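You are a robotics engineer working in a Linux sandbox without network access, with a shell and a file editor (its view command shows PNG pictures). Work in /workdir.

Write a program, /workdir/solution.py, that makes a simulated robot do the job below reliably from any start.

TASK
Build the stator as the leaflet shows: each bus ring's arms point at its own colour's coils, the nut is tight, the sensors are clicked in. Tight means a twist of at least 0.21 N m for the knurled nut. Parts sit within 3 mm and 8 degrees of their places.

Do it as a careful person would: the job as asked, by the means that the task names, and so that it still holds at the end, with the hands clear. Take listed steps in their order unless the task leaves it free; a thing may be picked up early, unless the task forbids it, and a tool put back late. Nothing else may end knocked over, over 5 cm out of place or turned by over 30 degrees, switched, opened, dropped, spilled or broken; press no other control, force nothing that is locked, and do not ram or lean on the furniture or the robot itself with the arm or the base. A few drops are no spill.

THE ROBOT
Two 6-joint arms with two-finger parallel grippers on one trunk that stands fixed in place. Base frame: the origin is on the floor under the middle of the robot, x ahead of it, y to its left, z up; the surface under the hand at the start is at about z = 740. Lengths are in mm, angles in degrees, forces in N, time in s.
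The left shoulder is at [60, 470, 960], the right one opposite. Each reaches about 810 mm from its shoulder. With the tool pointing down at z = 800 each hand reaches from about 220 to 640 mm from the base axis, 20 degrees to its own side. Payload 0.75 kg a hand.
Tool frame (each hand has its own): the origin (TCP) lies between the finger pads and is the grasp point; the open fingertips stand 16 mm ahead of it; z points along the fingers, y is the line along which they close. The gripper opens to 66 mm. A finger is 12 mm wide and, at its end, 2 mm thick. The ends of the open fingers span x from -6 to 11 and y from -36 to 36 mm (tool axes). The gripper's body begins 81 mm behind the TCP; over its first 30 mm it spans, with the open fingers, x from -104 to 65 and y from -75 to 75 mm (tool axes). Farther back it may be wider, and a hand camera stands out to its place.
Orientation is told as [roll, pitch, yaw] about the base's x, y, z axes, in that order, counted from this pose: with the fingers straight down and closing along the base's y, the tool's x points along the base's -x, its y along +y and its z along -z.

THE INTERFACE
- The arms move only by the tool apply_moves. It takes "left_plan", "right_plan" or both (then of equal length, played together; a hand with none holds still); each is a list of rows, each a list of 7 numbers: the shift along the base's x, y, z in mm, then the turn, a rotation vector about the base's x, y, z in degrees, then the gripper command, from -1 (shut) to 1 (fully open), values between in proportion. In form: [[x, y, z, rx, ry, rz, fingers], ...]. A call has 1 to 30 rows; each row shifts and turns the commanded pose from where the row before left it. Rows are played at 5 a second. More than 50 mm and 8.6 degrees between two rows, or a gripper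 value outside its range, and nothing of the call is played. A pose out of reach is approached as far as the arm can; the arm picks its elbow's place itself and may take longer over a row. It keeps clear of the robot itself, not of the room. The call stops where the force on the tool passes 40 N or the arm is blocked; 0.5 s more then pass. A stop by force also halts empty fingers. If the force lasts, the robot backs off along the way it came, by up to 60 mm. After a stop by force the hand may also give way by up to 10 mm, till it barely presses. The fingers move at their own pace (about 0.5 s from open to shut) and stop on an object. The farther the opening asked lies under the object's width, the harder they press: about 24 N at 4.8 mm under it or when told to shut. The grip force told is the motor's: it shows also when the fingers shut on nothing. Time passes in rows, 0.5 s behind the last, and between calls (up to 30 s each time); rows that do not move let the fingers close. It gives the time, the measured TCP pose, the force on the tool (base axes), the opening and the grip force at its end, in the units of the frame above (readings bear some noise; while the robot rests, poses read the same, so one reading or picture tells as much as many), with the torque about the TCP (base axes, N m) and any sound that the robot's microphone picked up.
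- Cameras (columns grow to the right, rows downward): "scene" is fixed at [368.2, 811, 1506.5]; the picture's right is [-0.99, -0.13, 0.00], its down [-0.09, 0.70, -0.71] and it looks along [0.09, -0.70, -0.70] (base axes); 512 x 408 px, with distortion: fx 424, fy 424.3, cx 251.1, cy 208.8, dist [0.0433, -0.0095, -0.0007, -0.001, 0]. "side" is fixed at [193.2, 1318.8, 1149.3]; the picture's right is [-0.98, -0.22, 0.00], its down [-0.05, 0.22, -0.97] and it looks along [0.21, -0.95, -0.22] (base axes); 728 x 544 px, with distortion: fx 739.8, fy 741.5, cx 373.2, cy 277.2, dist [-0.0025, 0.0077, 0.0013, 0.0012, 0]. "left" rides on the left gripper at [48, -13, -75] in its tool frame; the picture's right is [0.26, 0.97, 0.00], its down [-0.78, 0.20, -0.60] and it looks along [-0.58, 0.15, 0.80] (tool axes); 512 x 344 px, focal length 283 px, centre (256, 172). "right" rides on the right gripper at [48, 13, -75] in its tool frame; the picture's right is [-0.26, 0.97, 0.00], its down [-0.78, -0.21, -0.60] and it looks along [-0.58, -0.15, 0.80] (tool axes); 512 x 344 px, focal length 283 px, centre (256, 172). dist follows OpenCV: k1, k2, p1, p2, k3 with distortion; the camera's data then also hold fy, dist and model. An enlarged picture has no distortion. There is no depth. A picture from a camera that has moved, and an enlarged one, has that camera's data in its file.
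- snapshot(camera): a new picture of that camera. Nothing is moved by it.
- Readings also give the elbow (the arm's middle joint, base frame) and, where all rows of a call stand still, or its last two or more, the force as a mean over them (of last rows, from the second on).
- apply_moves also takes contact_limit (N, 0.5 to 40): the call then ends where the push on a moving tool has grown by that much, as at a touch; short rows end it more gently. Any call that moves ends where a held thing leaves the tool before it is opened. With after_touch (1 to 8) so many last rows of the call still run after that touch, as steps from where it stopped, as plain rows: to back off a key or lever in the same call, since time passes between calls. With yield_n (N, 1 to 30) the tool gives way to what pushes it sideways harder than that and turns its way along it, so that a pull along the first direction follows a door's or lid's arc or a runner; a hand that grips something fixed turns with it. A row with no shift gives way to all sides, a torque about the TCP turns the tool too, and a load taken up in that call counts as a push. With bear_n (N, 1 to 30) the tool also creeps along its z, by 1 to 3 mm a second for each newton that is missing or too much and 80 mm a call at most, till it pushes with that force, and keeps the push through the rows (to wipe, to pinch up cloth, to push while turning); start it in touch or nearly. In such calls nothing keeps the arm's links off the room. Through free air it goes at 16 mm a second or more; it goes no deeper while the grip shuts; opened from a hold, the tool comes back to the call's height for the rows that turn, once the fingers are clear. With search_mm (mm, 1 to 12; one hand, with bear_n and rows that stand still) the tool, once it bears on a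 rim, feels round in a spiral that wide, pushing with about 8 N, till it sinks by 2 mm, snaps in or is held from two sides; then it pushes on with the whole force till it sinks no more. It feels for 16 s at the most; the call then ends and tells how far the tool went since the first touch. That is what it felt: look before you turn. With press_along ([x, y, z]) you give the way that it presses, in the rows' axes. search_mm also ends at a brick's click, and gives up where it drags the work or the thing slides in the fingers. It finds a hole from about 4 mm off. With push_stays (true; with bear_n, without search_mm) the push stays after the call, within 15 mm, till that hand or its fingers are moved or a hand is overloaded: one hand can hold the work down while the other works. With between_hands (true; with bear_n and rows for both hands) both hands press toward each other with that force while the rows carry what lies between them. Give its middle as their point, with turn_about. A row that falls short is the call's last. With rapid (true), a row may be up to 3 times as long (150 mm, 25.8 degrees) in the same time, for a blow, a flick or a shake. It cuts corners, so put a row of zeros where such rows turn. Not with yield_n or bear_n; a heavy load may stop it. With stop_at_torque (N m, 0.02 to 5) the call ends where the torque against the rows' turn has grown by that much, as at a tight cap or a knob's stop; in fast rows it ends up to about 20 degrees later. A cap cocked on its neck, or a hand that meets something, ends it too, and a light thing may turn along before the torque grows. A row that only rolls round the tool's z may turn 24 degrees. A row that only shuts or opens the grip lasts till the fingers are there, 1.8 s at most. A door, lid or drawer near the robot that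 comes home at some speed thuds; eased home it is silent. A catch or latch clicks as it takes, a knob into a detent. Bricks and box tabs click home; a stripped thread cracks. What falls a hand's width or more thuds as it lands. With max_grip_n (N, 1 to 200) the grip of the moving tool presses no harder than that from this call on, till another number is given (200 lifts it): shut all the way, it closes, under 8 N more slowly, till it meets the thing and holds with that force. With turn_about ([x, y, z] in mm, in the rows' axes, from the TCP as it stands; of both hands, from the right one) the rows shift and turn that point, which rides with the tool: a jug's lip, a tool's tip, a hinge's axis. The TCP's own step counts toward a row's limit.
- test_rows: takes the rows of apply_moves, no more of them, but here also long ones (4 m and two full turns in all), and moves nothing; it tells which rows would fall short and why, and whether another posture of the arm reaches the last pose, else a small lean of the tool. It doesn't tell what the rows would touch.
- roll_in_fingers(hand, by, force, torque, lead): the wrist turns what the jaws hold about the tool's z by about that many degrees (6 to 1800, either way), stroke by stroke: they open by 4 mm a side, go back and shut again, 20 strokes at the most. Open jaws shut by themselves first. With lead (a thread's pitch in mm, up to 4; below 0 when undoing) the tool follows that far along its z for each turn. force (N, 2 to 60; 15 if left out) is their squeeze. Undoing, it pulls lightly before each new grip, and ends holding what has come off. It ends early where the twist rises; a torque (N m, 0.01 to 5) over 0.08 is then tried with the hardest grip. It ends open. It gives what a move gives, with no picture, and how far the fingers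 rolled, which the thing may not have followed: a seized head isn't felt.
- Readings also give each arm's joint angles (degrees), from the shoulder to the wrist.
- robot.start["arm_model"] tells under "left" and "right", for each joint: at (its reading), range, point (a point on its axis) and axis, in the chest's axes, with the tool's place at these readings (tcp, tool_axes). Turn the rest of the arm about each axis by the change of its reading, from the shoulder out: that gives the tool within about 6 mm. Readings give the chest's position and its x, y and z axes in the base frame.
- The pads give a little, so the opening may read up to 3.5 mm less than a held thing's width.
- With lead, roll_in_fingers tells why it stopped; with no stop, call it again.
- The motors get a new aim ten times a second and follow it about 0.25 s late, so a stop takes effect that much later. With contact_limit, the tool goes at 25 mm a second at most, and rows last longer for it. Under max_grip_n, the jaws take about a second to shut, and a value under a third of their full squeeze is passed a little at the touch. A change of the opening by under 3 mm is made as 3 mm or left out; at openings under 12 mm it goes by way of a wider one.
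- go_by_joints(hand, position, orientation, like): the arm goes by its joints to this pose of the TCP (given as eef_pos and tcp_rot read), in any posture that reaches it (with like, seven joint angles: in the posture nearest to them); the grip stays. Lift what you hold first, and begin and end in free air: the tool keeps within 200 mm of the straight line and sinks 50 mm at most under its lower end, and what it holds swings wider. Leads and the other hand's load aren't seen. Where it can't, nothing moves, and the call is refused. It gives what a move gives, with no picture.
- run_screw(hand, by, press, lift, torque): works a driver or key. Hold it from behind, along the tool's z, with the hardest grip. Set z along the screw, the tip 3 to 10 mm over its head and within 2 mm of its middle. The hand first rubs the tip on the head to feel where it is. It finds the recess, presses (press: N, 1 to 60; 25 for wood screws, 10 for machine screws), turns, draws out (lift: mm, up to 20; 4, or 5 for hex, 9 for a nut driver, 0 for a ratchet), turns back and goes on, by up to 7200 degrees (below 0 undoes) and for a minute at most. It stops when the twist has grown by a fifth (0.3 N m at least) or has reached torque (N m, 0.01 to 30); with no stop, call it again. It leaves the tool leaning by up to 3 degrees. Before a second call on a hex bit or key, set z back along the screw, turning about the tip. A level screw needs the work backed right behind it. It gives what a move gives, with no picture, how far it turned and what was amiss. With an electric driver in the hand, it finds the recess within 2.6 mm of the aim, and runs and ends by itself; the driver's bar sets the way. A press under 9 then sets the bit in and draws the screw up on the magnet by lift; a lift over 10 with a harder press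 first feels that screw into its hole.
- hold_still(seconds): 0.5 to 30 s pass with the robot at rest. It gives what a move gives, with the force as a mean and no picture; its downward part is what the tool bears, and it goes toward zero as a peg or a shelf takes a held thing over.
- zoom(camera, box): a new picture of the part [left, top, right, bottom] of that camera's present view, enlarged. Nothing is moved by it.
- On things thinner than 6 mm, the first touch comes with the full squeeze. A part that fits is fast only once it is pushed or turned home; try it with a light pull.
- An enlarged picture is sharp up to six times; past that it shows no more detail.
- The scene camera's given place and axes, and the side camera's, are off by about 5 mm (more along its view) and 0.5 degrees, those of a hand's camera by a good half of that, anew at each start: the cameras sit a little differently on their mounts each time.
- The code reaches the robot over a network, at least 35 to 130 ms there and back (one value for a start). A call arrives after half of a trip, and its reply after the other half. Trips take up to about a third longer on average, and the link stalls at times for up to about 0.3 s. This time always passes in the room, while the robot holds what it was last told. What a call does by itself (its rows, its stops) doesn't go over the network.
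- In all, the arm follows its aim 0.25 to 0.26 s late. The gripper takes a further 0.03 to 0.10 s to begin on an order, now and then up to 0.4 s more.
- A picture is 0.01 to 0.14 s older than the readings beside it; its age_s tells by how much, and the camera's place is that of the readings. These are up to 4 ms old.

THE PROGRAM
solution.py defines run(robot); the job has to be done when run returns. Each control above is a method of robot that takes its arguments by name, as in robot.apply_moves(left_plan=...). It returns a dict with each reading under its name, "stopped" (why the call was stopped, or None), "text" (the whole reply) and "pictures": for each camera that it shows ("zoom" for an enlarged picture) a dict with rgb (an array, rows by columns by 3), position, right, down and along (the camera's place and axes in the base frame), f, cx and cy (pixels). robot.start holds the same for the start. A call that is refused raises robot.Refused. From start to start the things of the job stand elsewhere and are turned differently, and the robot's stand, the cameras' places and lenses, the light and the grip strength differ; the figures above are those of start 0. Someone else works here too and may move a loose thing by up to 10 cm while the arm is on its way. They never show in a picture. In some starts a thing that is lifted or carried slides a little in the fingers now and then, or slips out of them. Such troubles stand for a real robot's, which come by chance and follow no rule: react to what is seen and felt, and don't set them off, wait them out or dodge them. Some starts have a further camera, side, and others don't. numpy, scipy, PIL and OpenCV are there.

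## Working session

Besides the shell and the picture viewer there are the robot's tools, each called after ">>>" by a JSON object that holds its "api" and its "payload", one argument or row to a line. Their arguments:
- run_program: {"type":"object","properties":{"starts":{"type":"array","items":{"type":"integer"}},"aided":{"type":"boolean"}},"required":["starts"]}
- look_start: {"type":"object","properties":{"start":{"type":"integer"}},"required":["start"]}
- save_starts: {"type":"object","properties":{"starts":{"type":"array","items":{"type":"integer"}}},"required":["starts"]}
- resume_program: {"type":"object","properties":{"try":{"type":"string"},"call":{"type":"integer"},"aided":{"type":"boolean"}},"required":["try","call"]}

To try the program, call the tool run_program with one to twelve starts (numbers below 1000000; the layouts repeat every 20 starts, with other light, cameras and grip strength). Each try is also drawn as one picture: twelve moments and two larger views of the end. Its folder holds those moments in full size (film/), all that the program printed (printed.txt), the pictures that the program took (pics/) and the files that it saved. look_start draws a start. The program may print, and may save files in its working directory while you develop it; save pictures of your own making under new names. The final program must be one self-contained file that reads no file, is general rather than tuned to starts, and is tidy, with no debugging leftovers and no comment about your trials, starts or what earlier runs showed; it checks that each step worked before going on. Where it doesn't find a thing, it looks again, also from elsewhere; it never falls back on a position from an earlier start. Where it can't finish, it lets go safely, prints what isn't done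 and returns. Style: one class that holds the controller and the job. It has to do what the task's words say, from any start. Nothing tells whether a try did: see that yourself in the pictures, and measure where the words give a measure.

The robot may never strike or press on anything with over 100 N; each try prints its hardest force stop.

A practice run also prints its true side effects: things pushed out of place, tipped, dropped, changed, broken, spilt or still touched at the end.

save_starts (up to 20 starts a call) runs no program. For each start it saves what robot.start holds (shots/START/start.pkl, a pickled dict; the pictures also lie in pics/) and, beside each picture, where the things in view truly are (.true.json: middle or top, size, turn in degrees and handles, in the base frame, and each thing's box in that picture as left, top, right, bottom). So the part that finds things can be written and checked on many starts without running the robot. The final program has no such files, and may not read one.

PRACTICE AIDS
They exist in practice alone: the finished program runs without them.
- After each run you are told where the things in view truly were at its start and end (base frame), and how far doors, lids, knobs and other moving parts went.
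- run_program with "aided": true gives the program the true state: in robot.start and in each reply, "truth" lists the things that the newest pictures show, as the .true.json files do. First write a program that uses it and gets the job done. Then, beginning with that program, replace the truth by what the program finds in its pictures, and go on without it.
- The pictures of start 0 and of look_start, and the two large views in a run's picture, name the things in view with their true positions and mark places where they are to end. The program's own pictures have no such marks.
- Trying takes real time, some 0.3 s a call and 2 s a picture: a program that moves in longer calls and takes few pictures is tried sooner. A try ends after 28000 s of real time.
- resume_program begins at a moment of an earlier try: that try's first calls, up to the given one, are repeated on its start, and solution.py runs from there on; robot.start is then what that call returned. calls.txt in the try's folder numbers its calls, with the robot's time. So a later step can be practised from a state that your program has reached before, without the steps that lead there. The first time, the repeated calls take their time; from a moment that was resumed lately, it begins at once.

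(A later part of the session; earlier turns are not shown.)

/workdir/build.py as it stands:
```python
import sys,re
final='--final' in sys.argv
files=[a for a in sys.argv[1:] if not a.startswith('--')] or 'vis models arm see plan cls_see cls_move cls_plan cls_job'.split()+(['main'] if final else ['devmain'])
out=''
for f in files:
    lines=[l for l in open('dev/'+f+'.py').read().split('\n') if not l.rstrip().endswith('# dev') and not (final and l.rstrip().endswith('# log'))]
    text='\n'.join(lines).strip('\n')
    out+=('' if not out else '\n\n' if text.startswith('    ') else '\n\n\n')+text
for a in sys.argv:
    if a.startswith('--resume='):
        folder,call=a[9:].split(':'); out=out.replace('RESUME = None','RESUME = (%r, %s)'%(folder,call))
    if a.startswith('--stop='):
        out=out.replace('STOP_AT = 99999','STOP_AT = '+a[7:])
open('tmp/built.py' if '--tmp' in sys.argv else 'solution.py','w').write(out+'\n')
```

>>> {"api": "run_program", "payload": {
  "starts": [210,211,212,213,214,215,216,217,218,219]
}}

```text
start 210: the program ran to its end; ended at 1265 s after 710 calls; force stops 0; side effects: none; picture: runs/041_start210/film.png
truly, at the start (base frame, mm): stator back iron middle [516.0, 144.0, 789.0], turned -85.0 degrees; red coil middle [471.0, 319.0, 752.0], turned -75.0 degrees; red coil middle [469.0, -101.0, 752.0], turned -57.0 degrees; yellow coil middle [389.0, 304.0, 752.0], turned -92.0 degrees; yellow coil middle [295.0, -76.0, 752.0], turned -103.0 degrees; blue coil middle [360.0, 594.0, 752.0], turned 1.0 degrees; blue coil middle [359.0, -196.0, 752.0], turned -17.0 degrees; red coil middle [315.0, 412.0, 752.0], turned 177.0 degrees; red coil middle [490.0, -239.0, 752.0], turned -78.0 degrees; yellow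 coil middle [381.0, 407.0, 752.0], turned -95.0 degrees; yellow coil middle [296.0, 84.0, 752.0], turned -102.0 degrees; blue coil middle [447.0, 500.0, 752.0], turned -110.0 degrees; blue coil middle [393.0, -36.0, 752.0], turned -45.0 degrees; red bus ring middle [586.0, 440.0, 744.0], turned -75.0 degrees; yellow bus ring middle [631.0, 538.0, 744.0], turned -100.0 degrees; blue bus ring middle [582.0, 338.0, 744.0], turned -86.0 degrees
truly, at the end (base frame, mm): stator back iron middle [431.0, 169.0, 789.0], turned -85.0 degrees; red coil middle [387.0, 181.0, 766.0], turned 80.0 degrees; red coil middle [511.0, 160.0, 766.0], turned -100.0 degrees; yellow coil middle [438.0, 108.0, 766.0], turned 170.0 degrees; yellow coil middle [460.0, 233.0, 766.0], turned -9.0 degrees; blue coil middle [498.0, 129.0, 766.0], turned -130.0 degrees; blue coil middle [400.0, 211.0, 766.0], turned 50.0 degrees; red coil middle [389.0, 149.0, 766.0], turned 110.0 degrees; red coil middle [509.0, 192.0, 766.0], turned -70.0 degrees; yellow coil middle [489.0, 219.0, 766.0], turned -40.0 degrees; yellow coil middle [409.0, 122.0, 766.0], turned 140.0 degrees; blue coil middle [471.0, 111.0, 766.0], turned -159.0 degrees; blue coil middle [427.0, 230.0, 766.0], turned 20.0 degrees; red bus ring middle [449.0, 170.0, 787.0], turned 93.0 degrees; yellow bus ring middle [449.0, 170.0, 796.0], turned -28.0 degrees; blue bus ring middle [449.0, 170.0, 805.0], turned -149.0 degrees
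The stator is built.

start 211: the program ran to its end; ended at 1385 s after 847 calls; force stops 0; side effects: none; picture: runs/041_start211/film.png
truly, at the start (base frame, mm): stator back iron middle [515.0, 48.0, 789.0], turned -87.0 degrees; red coil middle [474.0, 188.0, 752.0], turned 23.0 degrees; red coil middle [482.0, -175.0, 752.0], turned 126.0 degrees; yellow coil middle [363.0, 198.0, 752.0], turned -74.0 degrees; yellow coil middle [318.0, -70.0, 752.0], turned -179.0 degrees; blue coil middle [448.0, 508.0, 752.0], turned -7.0 degrees; blue coil middle [342.0, -343.0, 752.0], turned -148.0 degrees; red coil middle [307.0, 293.0, 752.0], turned -109.0 degrees; red coil middle [432.0, -268.0, 752.0], turned -61.0 degrees; yellow coil middle [453.0, 268.0, 752.0], turned 97.0 degrees; yellow coil middle [369.0, -149.0, 752.0], turned -59.0 degrees; blue coil middle [425.0, 399.0, 752.0], turned 80.0 degrees; blue coil middle [461.0, -94.0, 752.0], turned 144.0 degrees; red bus ring middle [556.0, 310.0, 744.0], turned -67.0 degrees; yellow bus ring middle [662.0, 417.0, 744.0], turned -110.0 degrees; blue bus ring middle [592.0, 208.0, 744.0], turned 106.0 degrees
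truly, at the end (base frame, mm): stator back iron middle [402.0, 152.0, 789.0], turned -79.0 degrees; red coil middle [482.0, 152.0, 766.0], turned -94.0 degrees; red coil middle [476.0, 183.0, 766.0], turned -64.0 degrees; yellow coil middle [414.0, 93.0, 766.0], turned 176.0 degrees; yellow coil middle [425.0, 219.0, 766.0], turned -4.0 degrees; blue coil middle [447.0, 98.0, 766.0], turned -153.0 degrees; blue coil middle [367.0, 191.0, 766.0], turned 56.0 degrees; red coil middle [356.0, 160.0, 766.0], turned 86.0 degrees; red coil middle [362.0, 128.0, 766.0], turned 116.0 degrees; yellow coil middle [455.0, 208.0, 766.0], turned -34.0 degrees; yellow coil middle [384.0, 104.0, 766.0], turned 146.0 degrees; blue coil middle [472.0, 120.0, 766.0], turned -124.0 degrees; blue coil middle [392.0, 213.0, 766.0], turned 26.0 degrees; red bus ring middle [419.0, 156.0, 787.0], turned 99.0 degrees; yellow bus ring middle [419.0, 156.0, 796.0], turned -22.0 degrees; blue bus ring middle [419.0, 156.0, 805.0], turned -143.0 degrees
The stator is built.

start 212: the program ran to its end; ended at 1348 s after 836 calls; force stops 0; side effects: none; picture: runs/041_start212/film.png
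truly, at the start (base frame, mm): stator back iron middle [480.0, 40.0, 789.0], turned -90.0 degrees; red coil middle [471.0, 189.0, 752.0], turned -163.0 degrees; red coil middle [490.0, -213.0, 752.0], turned 97.0 degrees; yellow coil middle [297.0, 156.0, 752.0], turned -74.0 degrees; yellow coil middle [343.0, -165.0, 752.0], turned -83.0 degrees; blue coil middle [457.0, 395.0, 752.0], turned 75.0 degrees; blue coil middle [352.0, -317.0, 752.0], turned 35.0 degrees; red coil middle [337.0, 268.0, 752.0], turned -69.0 degrees; red coil middle [471.0, -297.0, 752.0], turned 150.0 degrees; yellow coil middle [517.0, 329.0, 752.0], turned 95.0 degrees; yellow coil middle [307.0, 21.0, 752.0], turned 21.0 degrees; blue coil middle [454.0, 489.0, 752.0], turned -117.0 degrees; blue coil middle [488.0, -113.0, 752.0], turned 101.0 degrees; red bus ring middle [614.0, 312.0, 744.0], turned 177.0 degrees; yellow bus ring middle [576.0, 456.0, 744.0], turned 106.0 degrees; blue bus ring middle [581.0, 182.0, 744.0], turned -89.0 degrees
truly, at the end (base frame, mm): stator back iron middle [418.0, 108.0, 789.0], turned -85.0 degrees; red coil middle [373.0, 120.0, 766.0], turned 80.0 degrees; red coil middle [495.0, 131.0, 766.0], turned -70.0 degrees; yellow coil middle [477.0, 157.0, 766.0], turned -40.0 degrees; yellow coil middle [447.0, 172.0, 766.0], turned -10.0 degrees; blue coil middle [414.0, 169.0, 766.0], turned 20.0 degrees; blue coil middle [485.0, 69.0, 766.0], turned -130.0 degrees; red coil middle [498.0, 99.0, 766.0], turned -100.0 degrees; red coil middle [376.0, 88.0, 766.0], turned 110.0 degrees; yellow coil middle [424.0, 47.0, 766.0], turned 170.0 degrees; yellow coil middle [395.0, 61.0, 766.0], turned 140.0 degrees; blue coil middle [457.0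, 50.0, 766.0], turned -160.0 degrees; blue coil middle [387.0, 150.0, 766.0], turned 49.0 degrees; red bus ring middle [436.0, 109.0, 787.0], turned -87.0 degrees; yellow bus ring middle [436.0, 109.0, 796.0], turned -28.0 degrees; blue bus ring middle [436.0, 109.0, 805.0], turned 31.0 degrees
The stator is built.

start 213: the program ran to its end; ended at 1330 s after 717 calls; force stops 0; side effects: none; picture: runs/041_start213/film.png
truly, at the start (base frame, mm): stator back iron middle [465.0, 240.0, 789.0], turned -88.0 degrees; red coil middle [467.0, 380.0, 752.0], turned -167.0 degrees; red coil middle [502.0, 6.0, 752.0], turned -20.0 degrees; yellow coil middle [396.0, 387.0, 752.0], turned 0.0 degrees; yellow coil middle [418.0, 3.0, 752.0], turned -56.0 degrees; blue coil middle [448.0, 593.0, 752.0], turned 30.0 degrees; blue coil middle [313.0, 3.0, 752.0], turned 113.0 degrees; red coil middle [374.0, 461.0, 752.0], turned 144.0 degrees; red coil middle [487.0, -64.0, 752.0], turned -90.0 degrees; yellow coil middle [481.0, 474.0, 752.0], turned -159.0 degrees; yellow coil middle [339.0, 79.0, 752.0], turned -126.0 degrees; blue coil middle [325.0, 572.0, 752.0], turned 67.0 degrees; blue coil middle [460.0, 99.0, 752.0], turned -129.0 degrees; red bus ring middle [577.0, 509.0, 744.0], turned -39.0 degrees; yellow bus ring middle [587.0, 687.0, 744.0], turned 167.0 degrees; blue bus ring middle [585.0, 384.0, 744.0], turned -88.0 degrees
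truly, at the end (base frame, mm): stator back iron middle [465.0, 240.0, 789.0], turned -88.0 degrees; red coil middle [421.0, 256.0, 766.0], turned 77.0 degrees; red coil middle [544.0, 227.0, 766.0], turned -104.0 degrees; yellow coil middle [526.0, 287.0, 766.0], turned -44.0 degrees; yellow coil middle [467.0, 180.0, 766.0], turned 167.0 degrees; blue coil middle [465.0, 302.0, 766.0], turned 16.0 degrees; blue coil middle [436.0, 284.0, 766.0], turned 47.0 degrees; red coil middle [421.0, 223.0, 766.0], turned 107.0 degrees; red coil middle [544.0, 259.0, 766.0], turned -73.0 degrees; yellow coil middle [439.0, 195.0, 766.0], turned 137.0 degrees; yellow coil middle [497.0, 302.0, 766.0], turned -13.0 degrees; blue coil middle [528.0, 197.0, 766.0], turned -133.0 degrees; blue coil middle [500.0, 180.0, 766.0], turned -163.0 degrees; red bus ring middle [483.0, 241.0, 787.0], turned 89.0 degrees; yellow bus ring middle [483.0, 241.0, 796.0], turned -29.0 degrees; blue bus ring middle [483.0, 241.0, 805.0], turned -152.0 degrees
The stator is built.

start 214: the program ran to its end; ended at 1532 s after 843 calls; force stops 1, the hardest at 40 N; side effects: none; picture: runs/041_start214/film.png
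truly, at the start (base frame, mm): stator back iron middle [557.0, 52.0, 789.0], turned -95.0 degrees; red coil middle [477.0, 203.0, 752.0], turned -74.0 degrees; red coil middle [556.0, -103.0, 752.0], turned 106.0 degrees; yellow coil middle [324.0, 113.0, 752.0], turned -122.0 degrees; yellow coil middle [396.0, -179.0, 752.0], turned 178.0 degrees; blue coil middle [478.0, 380.0, 752.0], turned -86.0 degrees; blue coil middle [412.0, -277.0, 752.0], turned 95.0 degrees; red coil middle [297.0, 287.0, 752.0], turned 86.0 degrees; red coil middle [501.0, -199.0, 752.0], turned 78.0 degrees; yellow coil middle [419.0, 282.0, 752.0], turned 95.0 degrees; yellow coil middle [364.0, -4.0, 752.0], turned 72.0 degrees; blue coil middle [409.0, 439.0, 752.0], turned -1.0 degrees; blue coil middle [484.0, -128.0, 752.0], turned 133.0 degrees; red bus ring middle [635.0, 286.0, 744.0], turned -97.0 degrees; yellow bus ring middle [627.0, 421.0, 744.0], turned -13.0 degrees; blue bus ring middle [568.0, 210.0, 744.0], turned -87.0 degrees
truly, at the end (base frame, mm): stator back iron middle [438.0, 180.0, 789.0], turned -85.0 degrees; red coil middle [394.0, 193.0, 766.0], turned 80.0 degrees; red coil middle [519.0, 171.0, 766.0], turned -100.0 degrees; yellow coil middle [444.0, 119.0, 766.0], turned 170.0 degrees; yellow coil middle [467.0, 244.0, 766.0], turned -10.0 degrees; blue coil middle [478.0, 122.0, 766.0], turned -160.0 degrees; blue coil middle [408.0, 223.0, 766.0], turned 50.0 degrees; red coil middle [396.0, 160.0, 766.0], turned -69.0 degrees; red coil middle [517.0, 203.0, 766.0], turned -70.0 degrees; yellow coil middle [416.0, 133.0, 766.0], turned 140.0 degrees; yellow coil middle [498.0, 230.0, 766.0], turned -40.0 degrees; blue coil middle [504.0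, 140.0, 766.0], turned -130.0 degrees; blue coil middle [435.0, 241.0, 766.0], turned 20.0 degrees; red bus ring middle [456.0, 182.0, 787.0], turned -87.0 degrees; yellow bus ring middle [456.0, 182.0, 796.0], turned 152.0 degrees; blue bus ring middle [456.0, 182.0, 805.0], turned -149.0 degrees
The stator is built.

start 215: the program ran to its end; ended at 1199 s after 708 calls; force stops 0; side effects: none; picture: runs/041_start215/film.png
truly, at the start (base frame, mm): stator back iron middle [436.0, 145.0, 789.0], turned -93.0 degrees; red coil middle [445.0, 289.0, 752.0], turned -87.0 degrees; red coil middle [577.0, -64.0, 752.0], turned 100.0 degrees; yellow coil middle [335.0, 294.0, 752.0], turned -71.0 degrees; yellow coil middle [394.0, -91.0, 752.0], turned -71.0 degrees; blue coil middle [445.0, 473.0, 752.0], turned 8.0 degrees; blue coil middle [315.0, -179.0, 752.0], turned -73.0 degrees; red coil middle [323.0, 411.0, 752.0], turned -113.0 degrees; red coil middle [400.0, -220.0, 752.0], turned -115.0 degrees; yellow coil middle [443.0, 358.0, 752.0], turned 116.0 degrees; yellow coil middle [342.0, 0.0, 752.0], turned 173.0 degrees; blue coil middle [382.0, 567.0, 752.0], turned 135.0 degrees; blue coil middle [497.0, -2.0, 752.0], turned -177.0 degrees; red bus ring middle [550.0, 455.0, 744.0], turned -78.0 degrees; yellow bus ring middle [514.0, 600.0, 744.0], turned 12.0 degrees; blue bus ring middle [589.0, 301.0, 744.0], turned -100.0 degrees
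truly, at the end (base frame, mm): stator back iron middle [436.0, 145.0, 789.0], turned -93.0 degrees; red coil middle [393.0, 163.0, 766.0], turned 72.0 degrees; red coil middle [515.0, 125.0, 766.0], turned -107.0 degrees; yellow coil middle [434.0, 84.0, 766.0], turned 163.0 degrees; yellow coil middle [407.0, 102.0, 766.0], turned 132.0 degrees; blue coil middle [468.0, 82.0, 766.0], turned -168.0 degrees; blue coil middle [410.0, 191.0, 766.0], turned 43.0 degrees; red coil middle [392.0, 131.0, 766.0], turned 102.0 degrees; red coil middle [515.0, 158.0, 766.0], turned -77.0 degrees; yellow coil middle [500.0, 187.0, 766.0], turned -47.0 degrees; yellow coil middle [473.0, 204.0, 766.0], turned -18.0 degrees; blue coil middle [497.0, 97.0, 766.0], turned -138.0 degrees; blue coil middle [440.0, 206.0, 766.0], turned 13.0 degrees; red bus ring middle [453.0, 144.0, 787.0], turned 85.0 degrees; yellow bus ring middle [454.0, 144.0, 796.0], turned 144.0 degrees; blue bus ring middle [454.0, 144.0, 805.0], turned 24.0 degrees
The stator is built.

start 216: the program ran to its end; ended at 1244 s after 739 calls; force stops 0; side effects: none; picture: runs/041_start216/film.png
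truly, at the start (base frame, mm): stator back iron middle [484.0, 225.0, 789.0], turned -80.0 degrees; red coil middle [448.0, 388.0, 752.0], turned -79.0 degrees; red coil middle [574.0, 27.0, 752.0], turned 120.0 degrees; yellow coil middle [350.0, 417.0, 752.0], turned -79.0 degrees; yellow coil middle [350.0, -13.0, 752.0], turned -115.0 degrees; blue coil middle [471.0, 571.0, 752.0], turned 0.0 degrees; blue coil middle [306.0, -99.0, 752.0], turned 121.0 degrees; red coil middle [369.0, 491.0, 752.0], turned -98.0 degrees; red coil middle [429.0, -64.0, 752.0], turned -92.0 degrees; yellow coil middle [451.0, 455.0, 752.0], turned 81.0 degrees; yellow coil middle [375.0, 61.0, 752.0], turned -68.0 degrees; blue coil middle [307.0, 593.0, 752.0], turned 61.0 degrees; blue coil middle [482.0, 39.0, 752.0], turned -112.0 degrees; red bus ring middle [575.0, 515.0, 744.0], turned 105.0 degrees; yellow bus ring middle [657.0, 634.0, 744.0], turned 79.0 degrees; blue bus ring middle [547.0, 395.0, 744.0], turned 96.0 degrees
truly, at the end (base frame, mm): stator back iron middle [484.0, 226.0, 789.0], turned -80.0 degrees; red coil middle [438.0, 235.0, 766.0], turned 85.0 degrees; red coil middle [565.0, 223.0, 766.0], turned -95.0 degrees; yellow coil middle [507.0, 291.0, 766.0], turned -5.0 degrees; yellow coil middle [465.0, 177.0, 766.0], turned 145.0 degrees; blue coil middle [528.0, 171.0, 766.0], turned -155.0 degrees; blue coil middle [449.0, 265.0, 766.0], turned 55.0 degrees; red coil middle [444.0, 202.0, 766.0], turned 115.0 degrees; red coil middle [560.0, 255.0, 766.0], turned -65.0 degrees; yellow coil middle [539.0, 280.0, 766.0], turned -35.0 degrees; yellow coil middle [496.0, 166.0, 766.0], turned 175.0 degrees; blue coil middle [553.0, 192.0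, 766.0], turned -125.0 degrees; blue coil middle [475.0, 286.0, 766.0], turned 25.0 degrees; red bus ring middle [502.0, 229.0, 787.0], turned -82.0 degrees; yellow bus ring middle [502.0, 229.0, 796.0], turned 157.0 degrees; blue bus ring middle [502.0, 229.0, 805.0], turned 36.0 degrees
The stator is built.

start 217: the program ran to its end; ended at 1267 s after 720 calls; force stops 0; side effects: none; picture: runs/041_start217/film.png
truly, at the start (base frame, mm): stator back iron middle [462.0, 235.0, 789.0], turned -93.0 degrees; red coil middle [443.0, 404.0, 752.0], turned -72.0 degrees; red coil middle [457.0, 0.0, 752.0], turned 76.0 degrees; yellow coil middle [301.0, 374.0, 752.0], turned 133.0 degrees; yellow coil middle [303.0, -4.0, 752.0], turned -79.0 degrees; blue coil middle [464.0, 671.0, 752.0], turned 146.0 degrees; blue coil middle [433.0, -170.0, 752.0], turned 56.0 degrees; red coil middle [324.0, 487.0, 752.0], turned -139.0 degrees; red coil middle [433.0, -71.0, 752.0], turned -116.0 degrees; yellow coil middle [474.0, 498.0, 752.0], turned 80.0 degrees; yellow coil middle [386.0, 62.0, 752.0], turned -109.0 degrees; blue coil middle [435.0, 565.0, 752.0], turned -6.0 degrees; blue coil middle [511.0, 69.0, 752.0], turned 106.0 degrees; red bus ring middle [584.0, 489.0, 744.0], turned 65.0 degrees; yellow bus ring middle [610.0, 623.0, 744.0], turned 134.0 degrees; blue bus ring middle [595.0, 385.0, 744.0], turned 93.0 degrees
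truly, at the end (base frame, mm): stator back iron middle [462.0, 235.0, 789.0], turned -93.0 degrees; red coil middle [419.0, 254.0, 766.0], turned 72.0 degrees; red coil middle [540.0, 215.0, 766.0], turned -108.0 degrees; yellow coil middle [433.0, 192.0, 766.0], turned 132.0 degrees; yellow coil middle [499.0, 294.0, 766.0], turned -18.0 degrees; blue coil middle [522.0, 187.0, 766.0], turned -138.0 degrees; blue coil middle [437.0, 281.0, 766.0], turned 42.0 degrees; red coil middle [417.0, 221.0, 766.0], turned 102.0 degrees; red coil middle [541.0, 248.0, 766.0], turned -78.0 degrees; yellow coil middle [460.0, 174.0, 766.0], turned 163.0 degrees; yellow coil middle [526.0, 277.0, 766.0], turned -48.0 degrees; blue coil middle [493.0, 172.0, 766.0], turned -168.0 degrees; blue coil middle [467.0, 296.0, 766.0], turned 13.0 degrees; red bus ring middle [480.0, 234.0, 787.0], turned 85.0 degrees; yellow bus ring middle [480.0, 234.0, 796.0], turned -36.0 degrees; blue bus ring middle [480.0, 234.0, 805.0], turned 23.0 degrees
The stator is built.

start 218: the program ran to its end; ended at 1257 s after 727 calls; force stops 0; side effects: none; picture: runs/041_start218/film.png
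truly, at the start (base frame, mm): stator back iron middle [513.0, 238.0, 789.0], turned -91.0 degrees; red coil middle [447.0, 413.0, 752.0], turned 180.0 degrees; red coil middle [527.0, -4.0, 752.0], turned -165.0 degrees; yellow coil middle [300.0, 371.0, 752.0], turned 1.0 degrees; yellow coil middle [341.0, 4.0, 752.0], turned 93.0 degrees; blue coil middle [493.0, 615.0, 752.0], turned -134.0 degrees; blue coil middle [364.0, -123.0, 752.0], turned -132.0 degrees; red coil middle [336.0, 465.0, 752.0], turned -99.0 degrees; red coil middle [457.0, -81.0, 752.0], turned 44.0 degrees; yellow coil middle [412.0, 520.0, 752.0], turned 62.0 degrees; yellow coil middle [309.0, 132.0, 752.0], turned -61.0 degrees; blue coil middle [395.0, 623.0, 752.0], turned 8.0 degrees; blue coil middle [486.0, 77.0, 752.0], turned -58.0 degrees; red bus ring middle [693.0, 475.0, 744.0], turned -83.0 degrees; yellow bus ring middle [540.0, 521.0, 744.0], turned -114.0 degrees; blue bus ring middle [567.0, 409.0, 744.0], turned -115.0 degrees
truly, at the end (base frame, mm): stator back iron middle [484.0, 265.0, 789.0], turned -87.0 degrees; red coil middle [440.0, 280.0, 766.0], turned 78.0 degrees; red coil middle [565.0, 253.0, 766.0], turned -102.0 degrees; yellow coil middle [515.0, 328.0, 766.0], turned -12.0 degrees; yellow coil middle [490.0, 205.0, 766.0], turned 168.0 degrees; blue coil middle [522.0, 206.0, 766.0], turned -161.0 degrees; blue coil middle [455.0, 309.0, 766.0], turned 48.0 degrees; red coil middle [443.0, 246.0, 766.0], turned 108.0 degrees; red coil middle [562.0, 287.0, 766.0], turned -72.0 degrees; yellow coil middle [460.0, 220.0, 766.0], turned 138.0 degrees; yellow coil middle [544.0, 314.0, 766.0], turned -42.0 degrees; blue coil middle [549.0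, 224.0, 766.0], turned -132.0 degrees; blue coil middle [482.0, 327.0, 766.0], turned 18.0 degrees; red bus ring middle [502.0, 266.0, 787.0], turned -89.0 degrees; yellow bus ring middle [502.0, 266.0, 796.0], turned -30.0 degrees; blue bus ring middle [502.0, 266.0, 805.0], turned 29.0 degrees
The stator is built.

start 219: the program ran to its end; ended at 969 s after 569 calls; force stops 0; side effects: none; picture: runs/041_start219/film.png
truly, at the start (base frame, mm): stator back iron middle [480.0, 90.0, 789.0], turned -90.0 degrees; red coil middle [440.0, 225.0, 752.0], turned -81.0 degrees; red coil middle [554.0, -72.0, 752.0], turned -158.0 degrees; yellow coil middle [308.0, 200.0, 752.0], turned -81.0 degrees; yellow coil middle [349.0, -219.0, 752.0], turned -150.0 degrees; blue coil middle [451.0, 468.0, 752.0], turned 40.0 degrees; blue coil middle [355.0, -310.0, 752.0], turned -131.0 degrees; red coil middle [446.0, 389.0, 752.0], turned -85.0 degrees; red coil middle [387.0, -129.0, 752.0], turned -11.0 degrees; yellow coil middle [434.0, 309.0, 752.0], turned 156.0 degrees; yellow coil middle [307.0, -4.0, 752.0], turned 120.0 degrees; blue coil middle [356.0, 375.0, 752.0], turned 126.0 degrees; blue coil middle [474.0, -121.0, 752.0], turned -102.0 degrees; red bus ring middle [652.0, 361.0, 744.0], turned 102.0 degrees; yellow bus ring middle [551.0, 526.0, 744.0], turned -17.0 degrees; blue bus ring middle [544.0, 280.0, 744.0], turned 91.0 degrees
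truly, at the end (base frame, mm): stator back iron middle [444.0, 199.0, 789.0], turned -84.0 degrees; red coil middle [400.0, 211.0, 766.0], turned 81.0 degrees; red coil middle [525.0, 191.0, 766.0], turned -99.0 degrees; yellow coil middle [452.0, 137.0, 766.0], turned 172.0 degrees; yellow coil middle [472.0, 263.0, 766.0], turned -9.0 degrees; blue coil middle [485.0, 141.0, 766.0], turned -158.0 degrees; blue coil middle [413.0, 240.0, 766.0], turned 51.0 degrees; red coil middle [403.0, 177.0, 766.0], turned 111.0 degrees; red coil middle [522.0, 223.0, 766.0], turned -69.0 degrees; yellow coil middle [502.0, 250.0, 766.0], turned -39.0 degrees; yellow coil middle [422.0, 151.0, 766.0], turned 141.0 degrees; blue coil middle [511.0, 160.0, 766.0], turned -129.0 degrees; blue coil middle [439.0, 260.0, 766.0], turned 22.0 degrees; red bus ring middle [462.0, 201.0, 787.0], turned -84.0 degrees; yellow bus ring middle [463.0, 200.0, 796.0], turned 156.0 degrees; blue bus ring middle [462.0, 200.0, 805.0], turned 36.0 degrees
Stopped: there is no way to take the washer.
Not fitted: 1 x washer, 1 x nut, 3 x sensor
```

View /workdir/runs/041_start219/film.png

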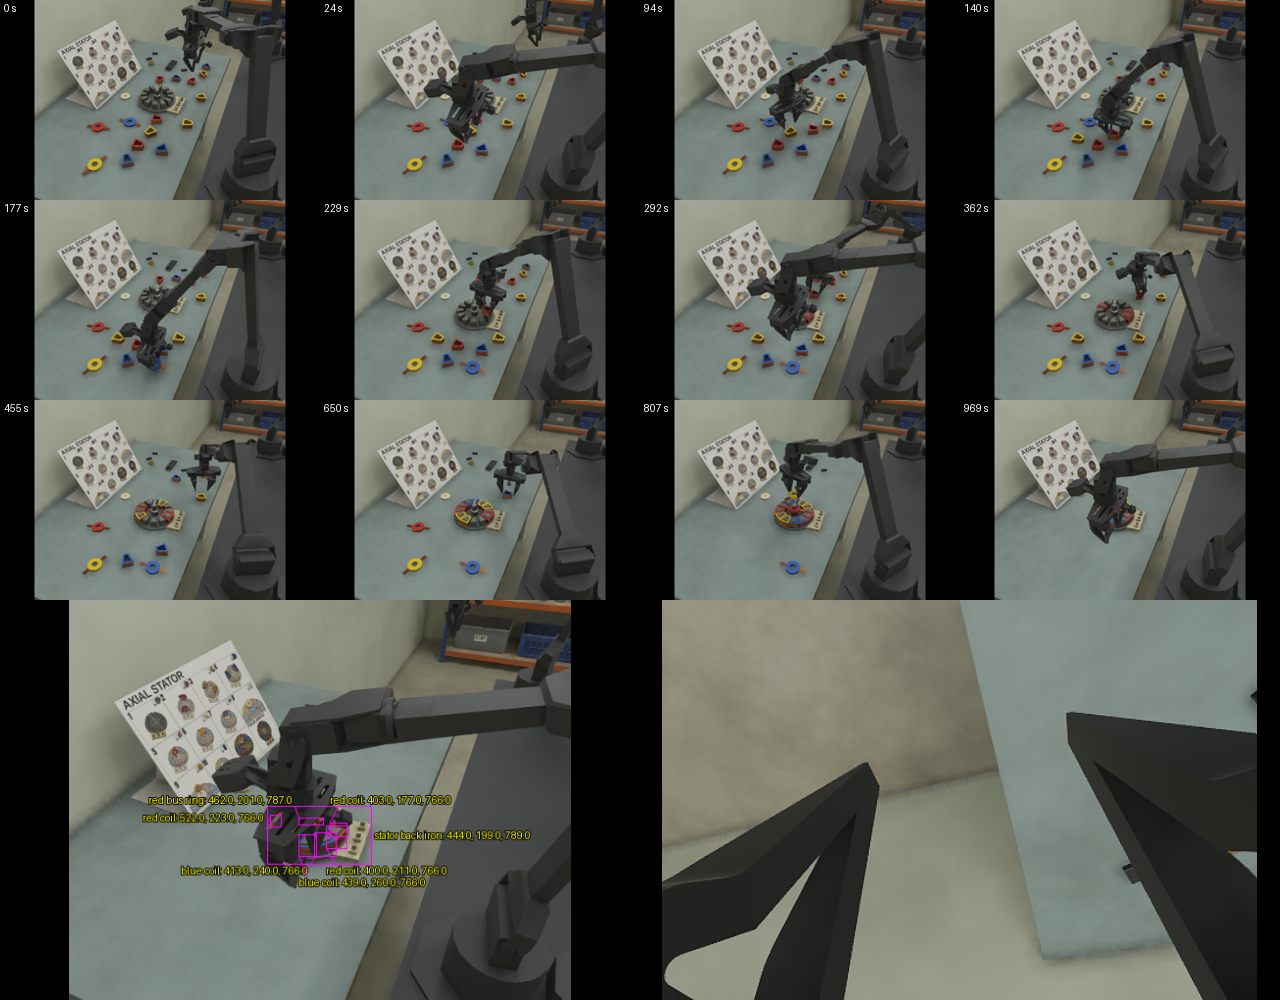

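```bash
cd /workdir; ls runs/041_start219/pics | grep png | tail -40 | tr '\n' ' '; cat tmp/pv.py; sed -n 1,149p dev/devmain.py
```

```text
430_left.png 434_right.png 443_right.png 452_left.png 461_left.png 470_left.png 472_left.png 478_left.png 485_left.png 494_left.png 498_left.png 506_left.png 509_left.png 516_left.png 519_left.png 526_left.png 528_left.png 535_left.png 539_left.png 546_left.png 548_left.png 553_left.png 555_left.png 562_left.png 564_left.png 566_left.png 568_left.png 572_left.png 574_left.png 579_left.png 581_left.png 585_left.png 587_left.png 591_left.png 593_left.png 597_left.png 600_left.png 604_left.png 606_left.png 610_left.png import sys
from tum import *
# pv.py cols run:n run:n ...
mont([picfile(a.split(':')[0],int(a.split(':')[1])) for a in sys.argv[2:]],int(sys.argv[1]),'tmp/v.png')
import pickle, sys, time, traceback
np.set_printoptions(precision=1, suppress=True, linewidth=200)


def name(t):
    return f"{t.colour or ''} {t.kind}#{(t.number - 48) // 3}".strip()


class Dev(StatorBuilder):
    pics = 0
    calls = 2
    def picture(self, hand):
        view = super().picture(hand)
        self.pics += 1
        view["n"] = self.pics
        return view

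    def note(self, what, *a):
        L = self.__dict__.setdefault("log", [])
        t = "%6.1f" % self.reply["clock"]
        if what == "view":
            v = a[0]
            L.append(dict(what=what, n=v["n"], hand=v["hand"], camera=self.camera(v), opening=v["opening"], mount=self.mounts[v["hand"]], mat=self.mats[v["hand"]],
                          things=[(x.kind, x.colour, self.place_of(x), x in v["seen"], x.seat is not None, x is self.held) for x in self.things]))
            print(t, "  view", v["n"], v["hand"], "tip", self.tip(v["hand"], v["joints"])[:3, 3], "seen", len(v["seen"]), "missing", self.missing())
        elif what == "move":
            self.miss = a[1]
            L.append(dict(what=what, t=self.reply["clock"], hand=a[0], miss=a[1], seen=a[2], run=a[3], lead=a[4], learn=a[5], rows=a[6], q=self.joints[a[0]], force=self.reply[a[0] + "_ft_force"], torque=self.reply[a[0] + "_torque"], command=inverse(self.arms[a[0]], self.command[a[0]])))
        elif what == "sight":
            v, x, fit, change, chi = a
            L.append(dict(what=what, n=v["n"], kind=x.kind, number=x.number, match=fit["match"], count=fit["count"], change=change, chi=chi, range=np.linalg.norm(fit["pose"][:3, 3])))
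            if np.linalg.norm(fit["pose"][:3, 3]) < (230 if x.kind == "stator" else 165):
                print(t, "    sight", v["n"], name(x), "%.2f" % fit["match"], fit["count"], change, "%.0f" % chi)
        elif what == "discover":
            v, spot, found = a
            if max(f[1] for f in found) > 0.3 or found[-1][4] is None:
                print(t, "    discover", v["n"], spot[:2].round(), *["%s %s %.2f%s" % (f[0], f[2], f[1], "" if f[4] is not None else " tumbled %s up %s" % (f[3][:3, 3].round(), f[3][2, :3])) for f in found])
        elif what in ("grip", "seated"):
            print(t, "   ", what, a[0]["n"], name(a[1]), "%.2f" % a[2]["match"], a[2]["count"], a[3], *["%.2f" % x for x in a[4:]])
        elif what == "stator":
            print(t, "    stator", a[0]["n"], "%.2f" % a[1]["match"], a[2])
        elif what == "pocket":
            print(t, "    pocket", a[0]["n"], a[1], "%.2f" % a[2], {k: round(float(x), 2) for k, x in a[3].items() if x > 0.05})
        elif what == "mount":
            print(t, "    mount", a[0], [(round(m, 2), s.round(1).tolist()) for m, s in a[1]])
        elif what == "hop":
            h = a[0]; tip = self.place_of(h.thing) @ GRASPS[h.thing.kind][h.index].pose
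            print(t, "HOP", name(h.thing), self.place_of(h.thing)[:3, 3].round(), h.hand, "cost %.2f" % h.cost, "grasp", h.index, GRASPS[h.thing.kind][h.index].width, GRASPS[h.thing.kind][h.index].opening, "tilt %.0f" % np.degrees(np.arccos(-tip[2, 2].clip(-1, 1))),
                  "->", ("seat", h.seat[0][:3, 3].round()) if h.seat else None if h.place is None else (h.place[:3, 3].round(), "up %.1f" % h.place[2, 2]))
        else:
            print(t, "  " + what.upper() if what == "trouble" else "    " + what, *[name(x) if isinstance(x, SimpleNamespace) else [name(y) for y in x] if what == "way" and isinstance(x, list) else round(x, 1) if isinstance(x, float) else x for x in a])

    def take(self, reply):
        super().take(reply)
        extra = {k: v for k, v in reply.items() if v and not k.startswith(("left", "right", "chest", "text", "pictures", "clock", "stopped", "stops so", "arm_model", "truth"))}
        if reply.get("stopped") and hasattr(self, "things"):
            hand = self.working_hand()
            print("%6.1f" % reply["clock"], "  STOP", hand, "tip", self.tip(hand)[:3, 3], "F", reply[hand + "_ft_force"], "T", reply[hand + "_torque"], "q", self.joints[hand], "open", reply[hand + "_opening"],
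                  "in stator", self.stator and (inv(self.place_of(self.stator)) @ self.tip(hand))[:3, 3])
        if extra:
            print("%6.1f" % reply["clock"], "  EXTRA", str(extra)[:200])

    def advance(self, *a):
        keep = {k: v for k, v in self.__dict__.items() if k not in ("robot", "reply", "log", "moments") + MAPS}
        self.moments[self.robot.calls] = pickle.dumps(keep)
        print("%6.1f" % self.reply["clock"], "call", self.robot.calls)
        if self.robot.calls > STOP_AT:
            raise SystemExit
        return super().advance(*a)

    def survey(self):
        if not RESUME:
            return super().survey()

    def dump(self):
        steps = [seat for *_, seats in STEPS for seat in seats]
        pickle.dump(dict(log=self.log, moments=self.moments, maps={k: getattr(self, k).astype(np.float16 if "votes" in k else getattr(self, k).dtype) for k in MAPS}), open("log.pkl", "wb"))


MAPS = ("mat_votes", "pale_votes", "bench", "backdrop")
RESUME = None
STOP_AT = 99999


class Counting:
    def __init__(self, robot):
        self.inner, self.calls = robot, 0

    def __getattr__(self, name):
        thing = getattr(self.inner, name)
        if name in ("start", "Refused"):
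            return thing
        def call(**options):
            self.calls += 1
            return thing(**options)
        return call


def revive(folder, call):
    D = pickle.load(open("/workdir/runs/" + folder + "/log.pkl", "rb"))
    B = Dev.__new__(Dev)
    B.sounds, B.refuted, B.chance, B.misses, B.pulls = "", [], np.random.default_rng(0), 0, 0
    B.shunned = []
    B.unsearched = np.ones(SPOTS.shape[:2])
    B.__dict__.update(pickle.loads(D["moments"][call]))
    B.__dict__.update({k: v.astype(float) if "votes" in k else v for k, v in D["maps"].items()})
    seats = [seat for *_, seats in STEPS for seat in seats]
    for thing in B.things:
        for k, v in dict(tumbled=False, match=0.7, drives=0, doubtful=False).items():
            thing.__dict__.setdefault(k, v)
        if np.ndim(thing.failures) and len(thing.failures) != len(GRASPS[thing.kind]):
            thing.failures = 0.0
        if thing.seat is not None:
            thing.seat = next((seat for seat in seats if np.allclose(seat, thing.seat)), thing.seat)
        if np.allclose(thing.rest, POCKET):
            thing.rest = POCKET
    return B


def run(robot):
    import sys, io
    real, sys.stdout = sys.stdout, io.StringIO()
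    try:
        go(robot)
    finally:
        text, sys.stdout = sys.stdout.getvalue(), real
        open("out.txt", "w").write(text)
        lines = text.split("\n")
        print("\n".join([l[:110] for l in lines if "TROUBLE" in l][:4] + [l[:200] for l in lines[-6:] if not l[:6].strip()[:1].isdigit()]))


def go(robot):
    if RESUME:
        B = revive(*RESUME)
        B.robot = Counting(robot)
        B.robot.calls = RESUME[1]
        B.take(robot.start)
    else:
        B = Dev(Counting(robot))
    B.log, B.moments = [], {}
    try:
        B.build()
    except SystemExit:
        pass
    except BaseException:
        print(traceback.format_exc())
    finally:
        B.dump()
    print("END seated", sum(t.seat is not None for t in B.things), "pics", B.pics, "cpu %.0f" % time.process_time())
```

```bash
cd /workdir && cp solution.py tmp/final_041.py && python3 - <<'EOF'
import cv2,numpy as np
names='564 566 568 572 574 579 581 585 587'.split()
tiles=[]
for n in names:
    im=cv2.imread(f'runs/041_start219/pics/{n}_left.png'); cv2.putText(im,n,(4,16),0,0.55,(0,255,255),2); tiles.append(im)
cv2.imwrite('tmp/v.png',np.vstack([np.hstack(tiles[k:k+3]) for k in range(0,9,3)]))
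EOF
python3 build.py; ls -d runs/*_start19 runs/*_start39 runs/*_start59 runs/*_start79 runs/*_start99 runs/*_start119 runs/*_start139 2>/dev/null
```

```text
runs/024_start39
runs/029_start59
runs/032_start99
runs/037_start119
runs/039_start139
```

View /workdir/tmp/v.png

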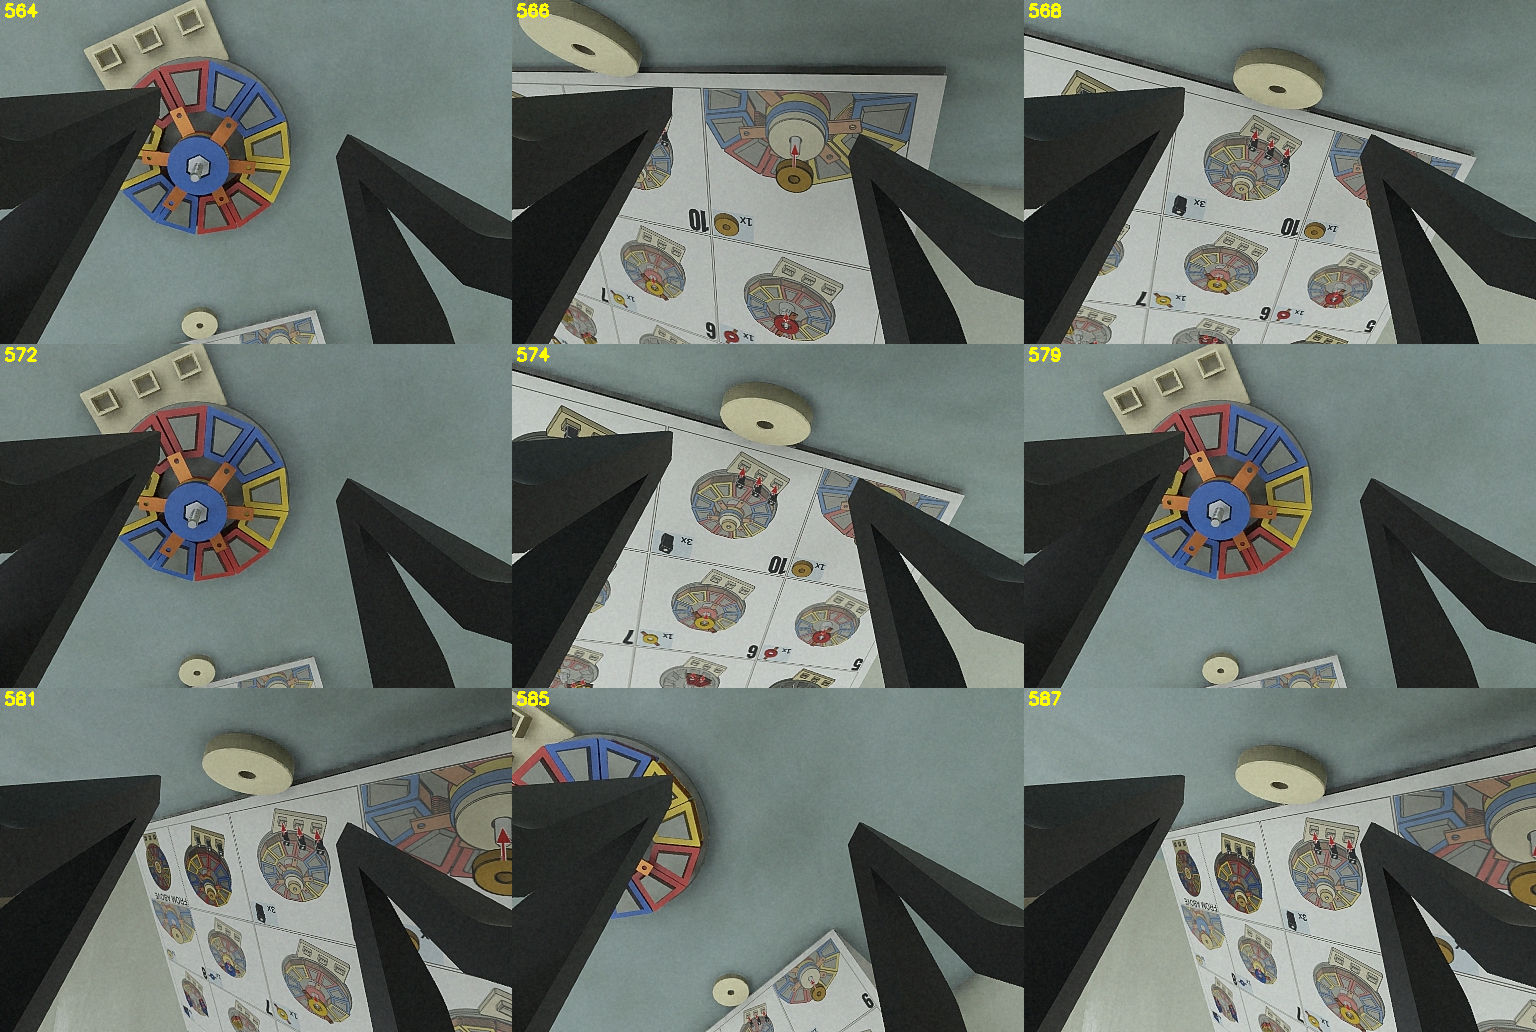

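>>> {"api": "run_program", "payload": {
  "starts": [219,214]
}}

```text
start 219: the program ran to its end; ended at 1305 s after 776 calls; force stops 1, the hardest at 40 N; side effects: none; picture: runs/042_start219/film.png
truly, at the start (base frame, mm): stator back iron middle [480.0, 90.0, 789.0], turned -90.0 degrees; red coil middle [440.0, 225.0, 752.0], turned -81.0 degrees; red coil middle [554.0, -72.0, 752.0], turned -158.0 degrees; yellow coil middle [308.0, 200.0, 752.0], turned -81.0 degrees; yellow coil middle [349.0, -219.0, 752.0], turned -150.0 degrees; blue coil middle [451.0, 468.0, 752.0], turned 40.0 degrees; blue coil middle [355.0, -310.0, 752.0], turned -131.0 degrees; red coil middle [446.0, 389.0, 752.0], turned -85.0 degrees; red coil middle [387.0, -129.0, 752.0], turned -11.0 degrees; yellow coil middle [434.0, 309.0, 752.0], turned 156.0 degrees; yellow coil middle [307.0, -4.0, 752.0], turned 120.0 degrees; blue coil middle [356.0, 375.0, 752.0], turned 126.0 degrees; blue coil middle [474.0, -121.0, 752.0], turned -102.0 degrees; red bus ring middle [652.0, 361.0, 744.0], turned 102.0 degrees; yellow bus ring middle [551.0, 526.0, 744.0], turned -17.0 degrees; blue bus ring middle [544.0, 280.0, 744.0], turned 91.0 degrees
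truly, at the end (base frame, mm): stator back iron middle [418.0, 153.0, 789.0], turned -85.0 degrees; red coil middle [498.0, 144.0, 766.0], turned -100.0 degrees; red coil middle [377.0, 133.0, 766.0], turned 110.0 degrees; yellow coil middle [477.0, 203.0, 766.0], turned -40.0 degrees; yellow coil middle [447.0, 217.0, 766.0], turned -10.0 degrees; blue coil middle [485.0, 113.0, 766.0], turned -130.0 degrees; blue coil middle [388.0, 195.0, 766.0], turned 50.0 degrees; red coil middle [374.0, 166.0, 766.0], turned 81.0 degrees; red coil middle [496.0, 176.0, 766.0], turned -70.0 degrees; yellow coil middle [425.0, 92.0, 766.0], turned 170.0 degrees; yellow coil middle [395.0, 106.0, 766.0], turned 140.0 degrees; blue coil middle [457.0, 95.0, 766.0], turned -160.0 degrees; blue coil middle [415.0, 214.0, 766.0], turned 19.0 degrees; red bus ring middle [436.0, 154.0, 787.0], turned -87.0 degrees; yellow bus ring middle [436.0, 154.0, 796.0], turned 152.0 degrees; blue bus ring middle [436.0, 154.0, 805.0], turned 31.0 degrees
 115.4   TROUBLE stopped in row 23 (left hand): the force on the tool passed its limit at 40 N (the readings a
The stator is built.
END seated 20 pics 113 cpu 232

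start 214: the program ran to its end; ended at 1459 s after 831 calls; force stops 1, the hardest at 40 N; side effects: none; picture: runs/042_start214/film.png
truly, at the start (base frame, mm): stator back iron middle [557.0, 52.0, 789.0], turned -95.0 degrees; red coil middle [477.0, 203.0, 752.0], turned -74.0 degrees; red coil middle [556.0, -103.0, 752.0], turned 106.0 degrees; yellow coil middle [324.0, 113.0, 752.0], turned -122.0 degrees; yellow coil middle [396.0, -179.0, 752.0], turned 178.0 degrees; blue coil middle [478.0, 380.0, 752.0], turned -86.0 degrees; blue coil middle [412.0, -277.0, 752.0], turned 95.0 degrees; red coil middle [297.0, 287.0, 752.0], turned 86.0 degrees; red coil middle [501.0, -199.0, 752.0], turned 78.0 degrees; yellow coil middle [419.0, 282.0, 752.0], turned 95.0 degrees; yellow coil middle [364.0, -4.0, 752.0], turned 72.0 degrees; blue coil middle [409.0, 439.0, 752.0], turned -1.0 degrees; blue coil middle [484.0, -128.0, 752.0], turned 133.0 degrees; red bus ring middle [635.0, 286.0, 744.0], turned -97.0 degrees; yellow bus ring middle [627.0, 421.0, 744.0], turned -13.0 degrees; blue bus ring middle [568.0, 210.0, 744.0], turned -87.0 degrees
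truly, at the end (base frame, mm): stator back iron middle [433.0, 186.0, 789.0], turned -85.0 degrees; red coil middle [388.0, 199.0, 766.0], turned 81.0 degrees; red coil middle [513.0, 177.0, 766.0], turned -100.0 degrees; yellow coil middle [491.0, 236.0, 766.0], turned -40.0 degrees; yellow coil middle [461.0, 250.0, 766.0], turned -10.0 degrees; blue coil middle [473.0, 128.0, 766.0], turned -160.0 degrees; blue coil middle [401.0, 228.0, 766.0], turned 50.0 degrees; red coil middle [391.0, 166.0, 766.0], turned 110.0 degrees; red coil middle [510.0, 210.0, 766.0], turned -70.0 degrees; yellow coil middle [410.0, 139.0, 766.0], turned 140.0 degrees; yellow coil middle [440.0, 125.0, 766.0], turned 170.0 degrees; blue coil middle [499.0, 147.0, 766.0], turned -129.0 degrees; blue coil middle [428.0, 247.0, 766.0], turned 21.0 degrees; red bus ring middle [451.0, 188.0, 787.0], turned -87.0 degrees; yellow bus ring middle [450.0, 188.0, 796.0], turned 153.0 degrees; blue bus ring middle [450.0, 188.0, 805.0], turned -149.0 degrees
 135.6   TROUBLE stopped in row 8 (left hand): the held thing left the tool; the commanded pose is now the mea
 196.9   TROUBLE stopped in row 28 (left hand): the force on the tool passed its limit at 40 N (the readings a
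 308.0   TROUBLE stopped in row 6 (right hand): the held thing left the tool; the commanded pose is now the me
The stator is built.
END seated 20 pics 120 cpu 260
```

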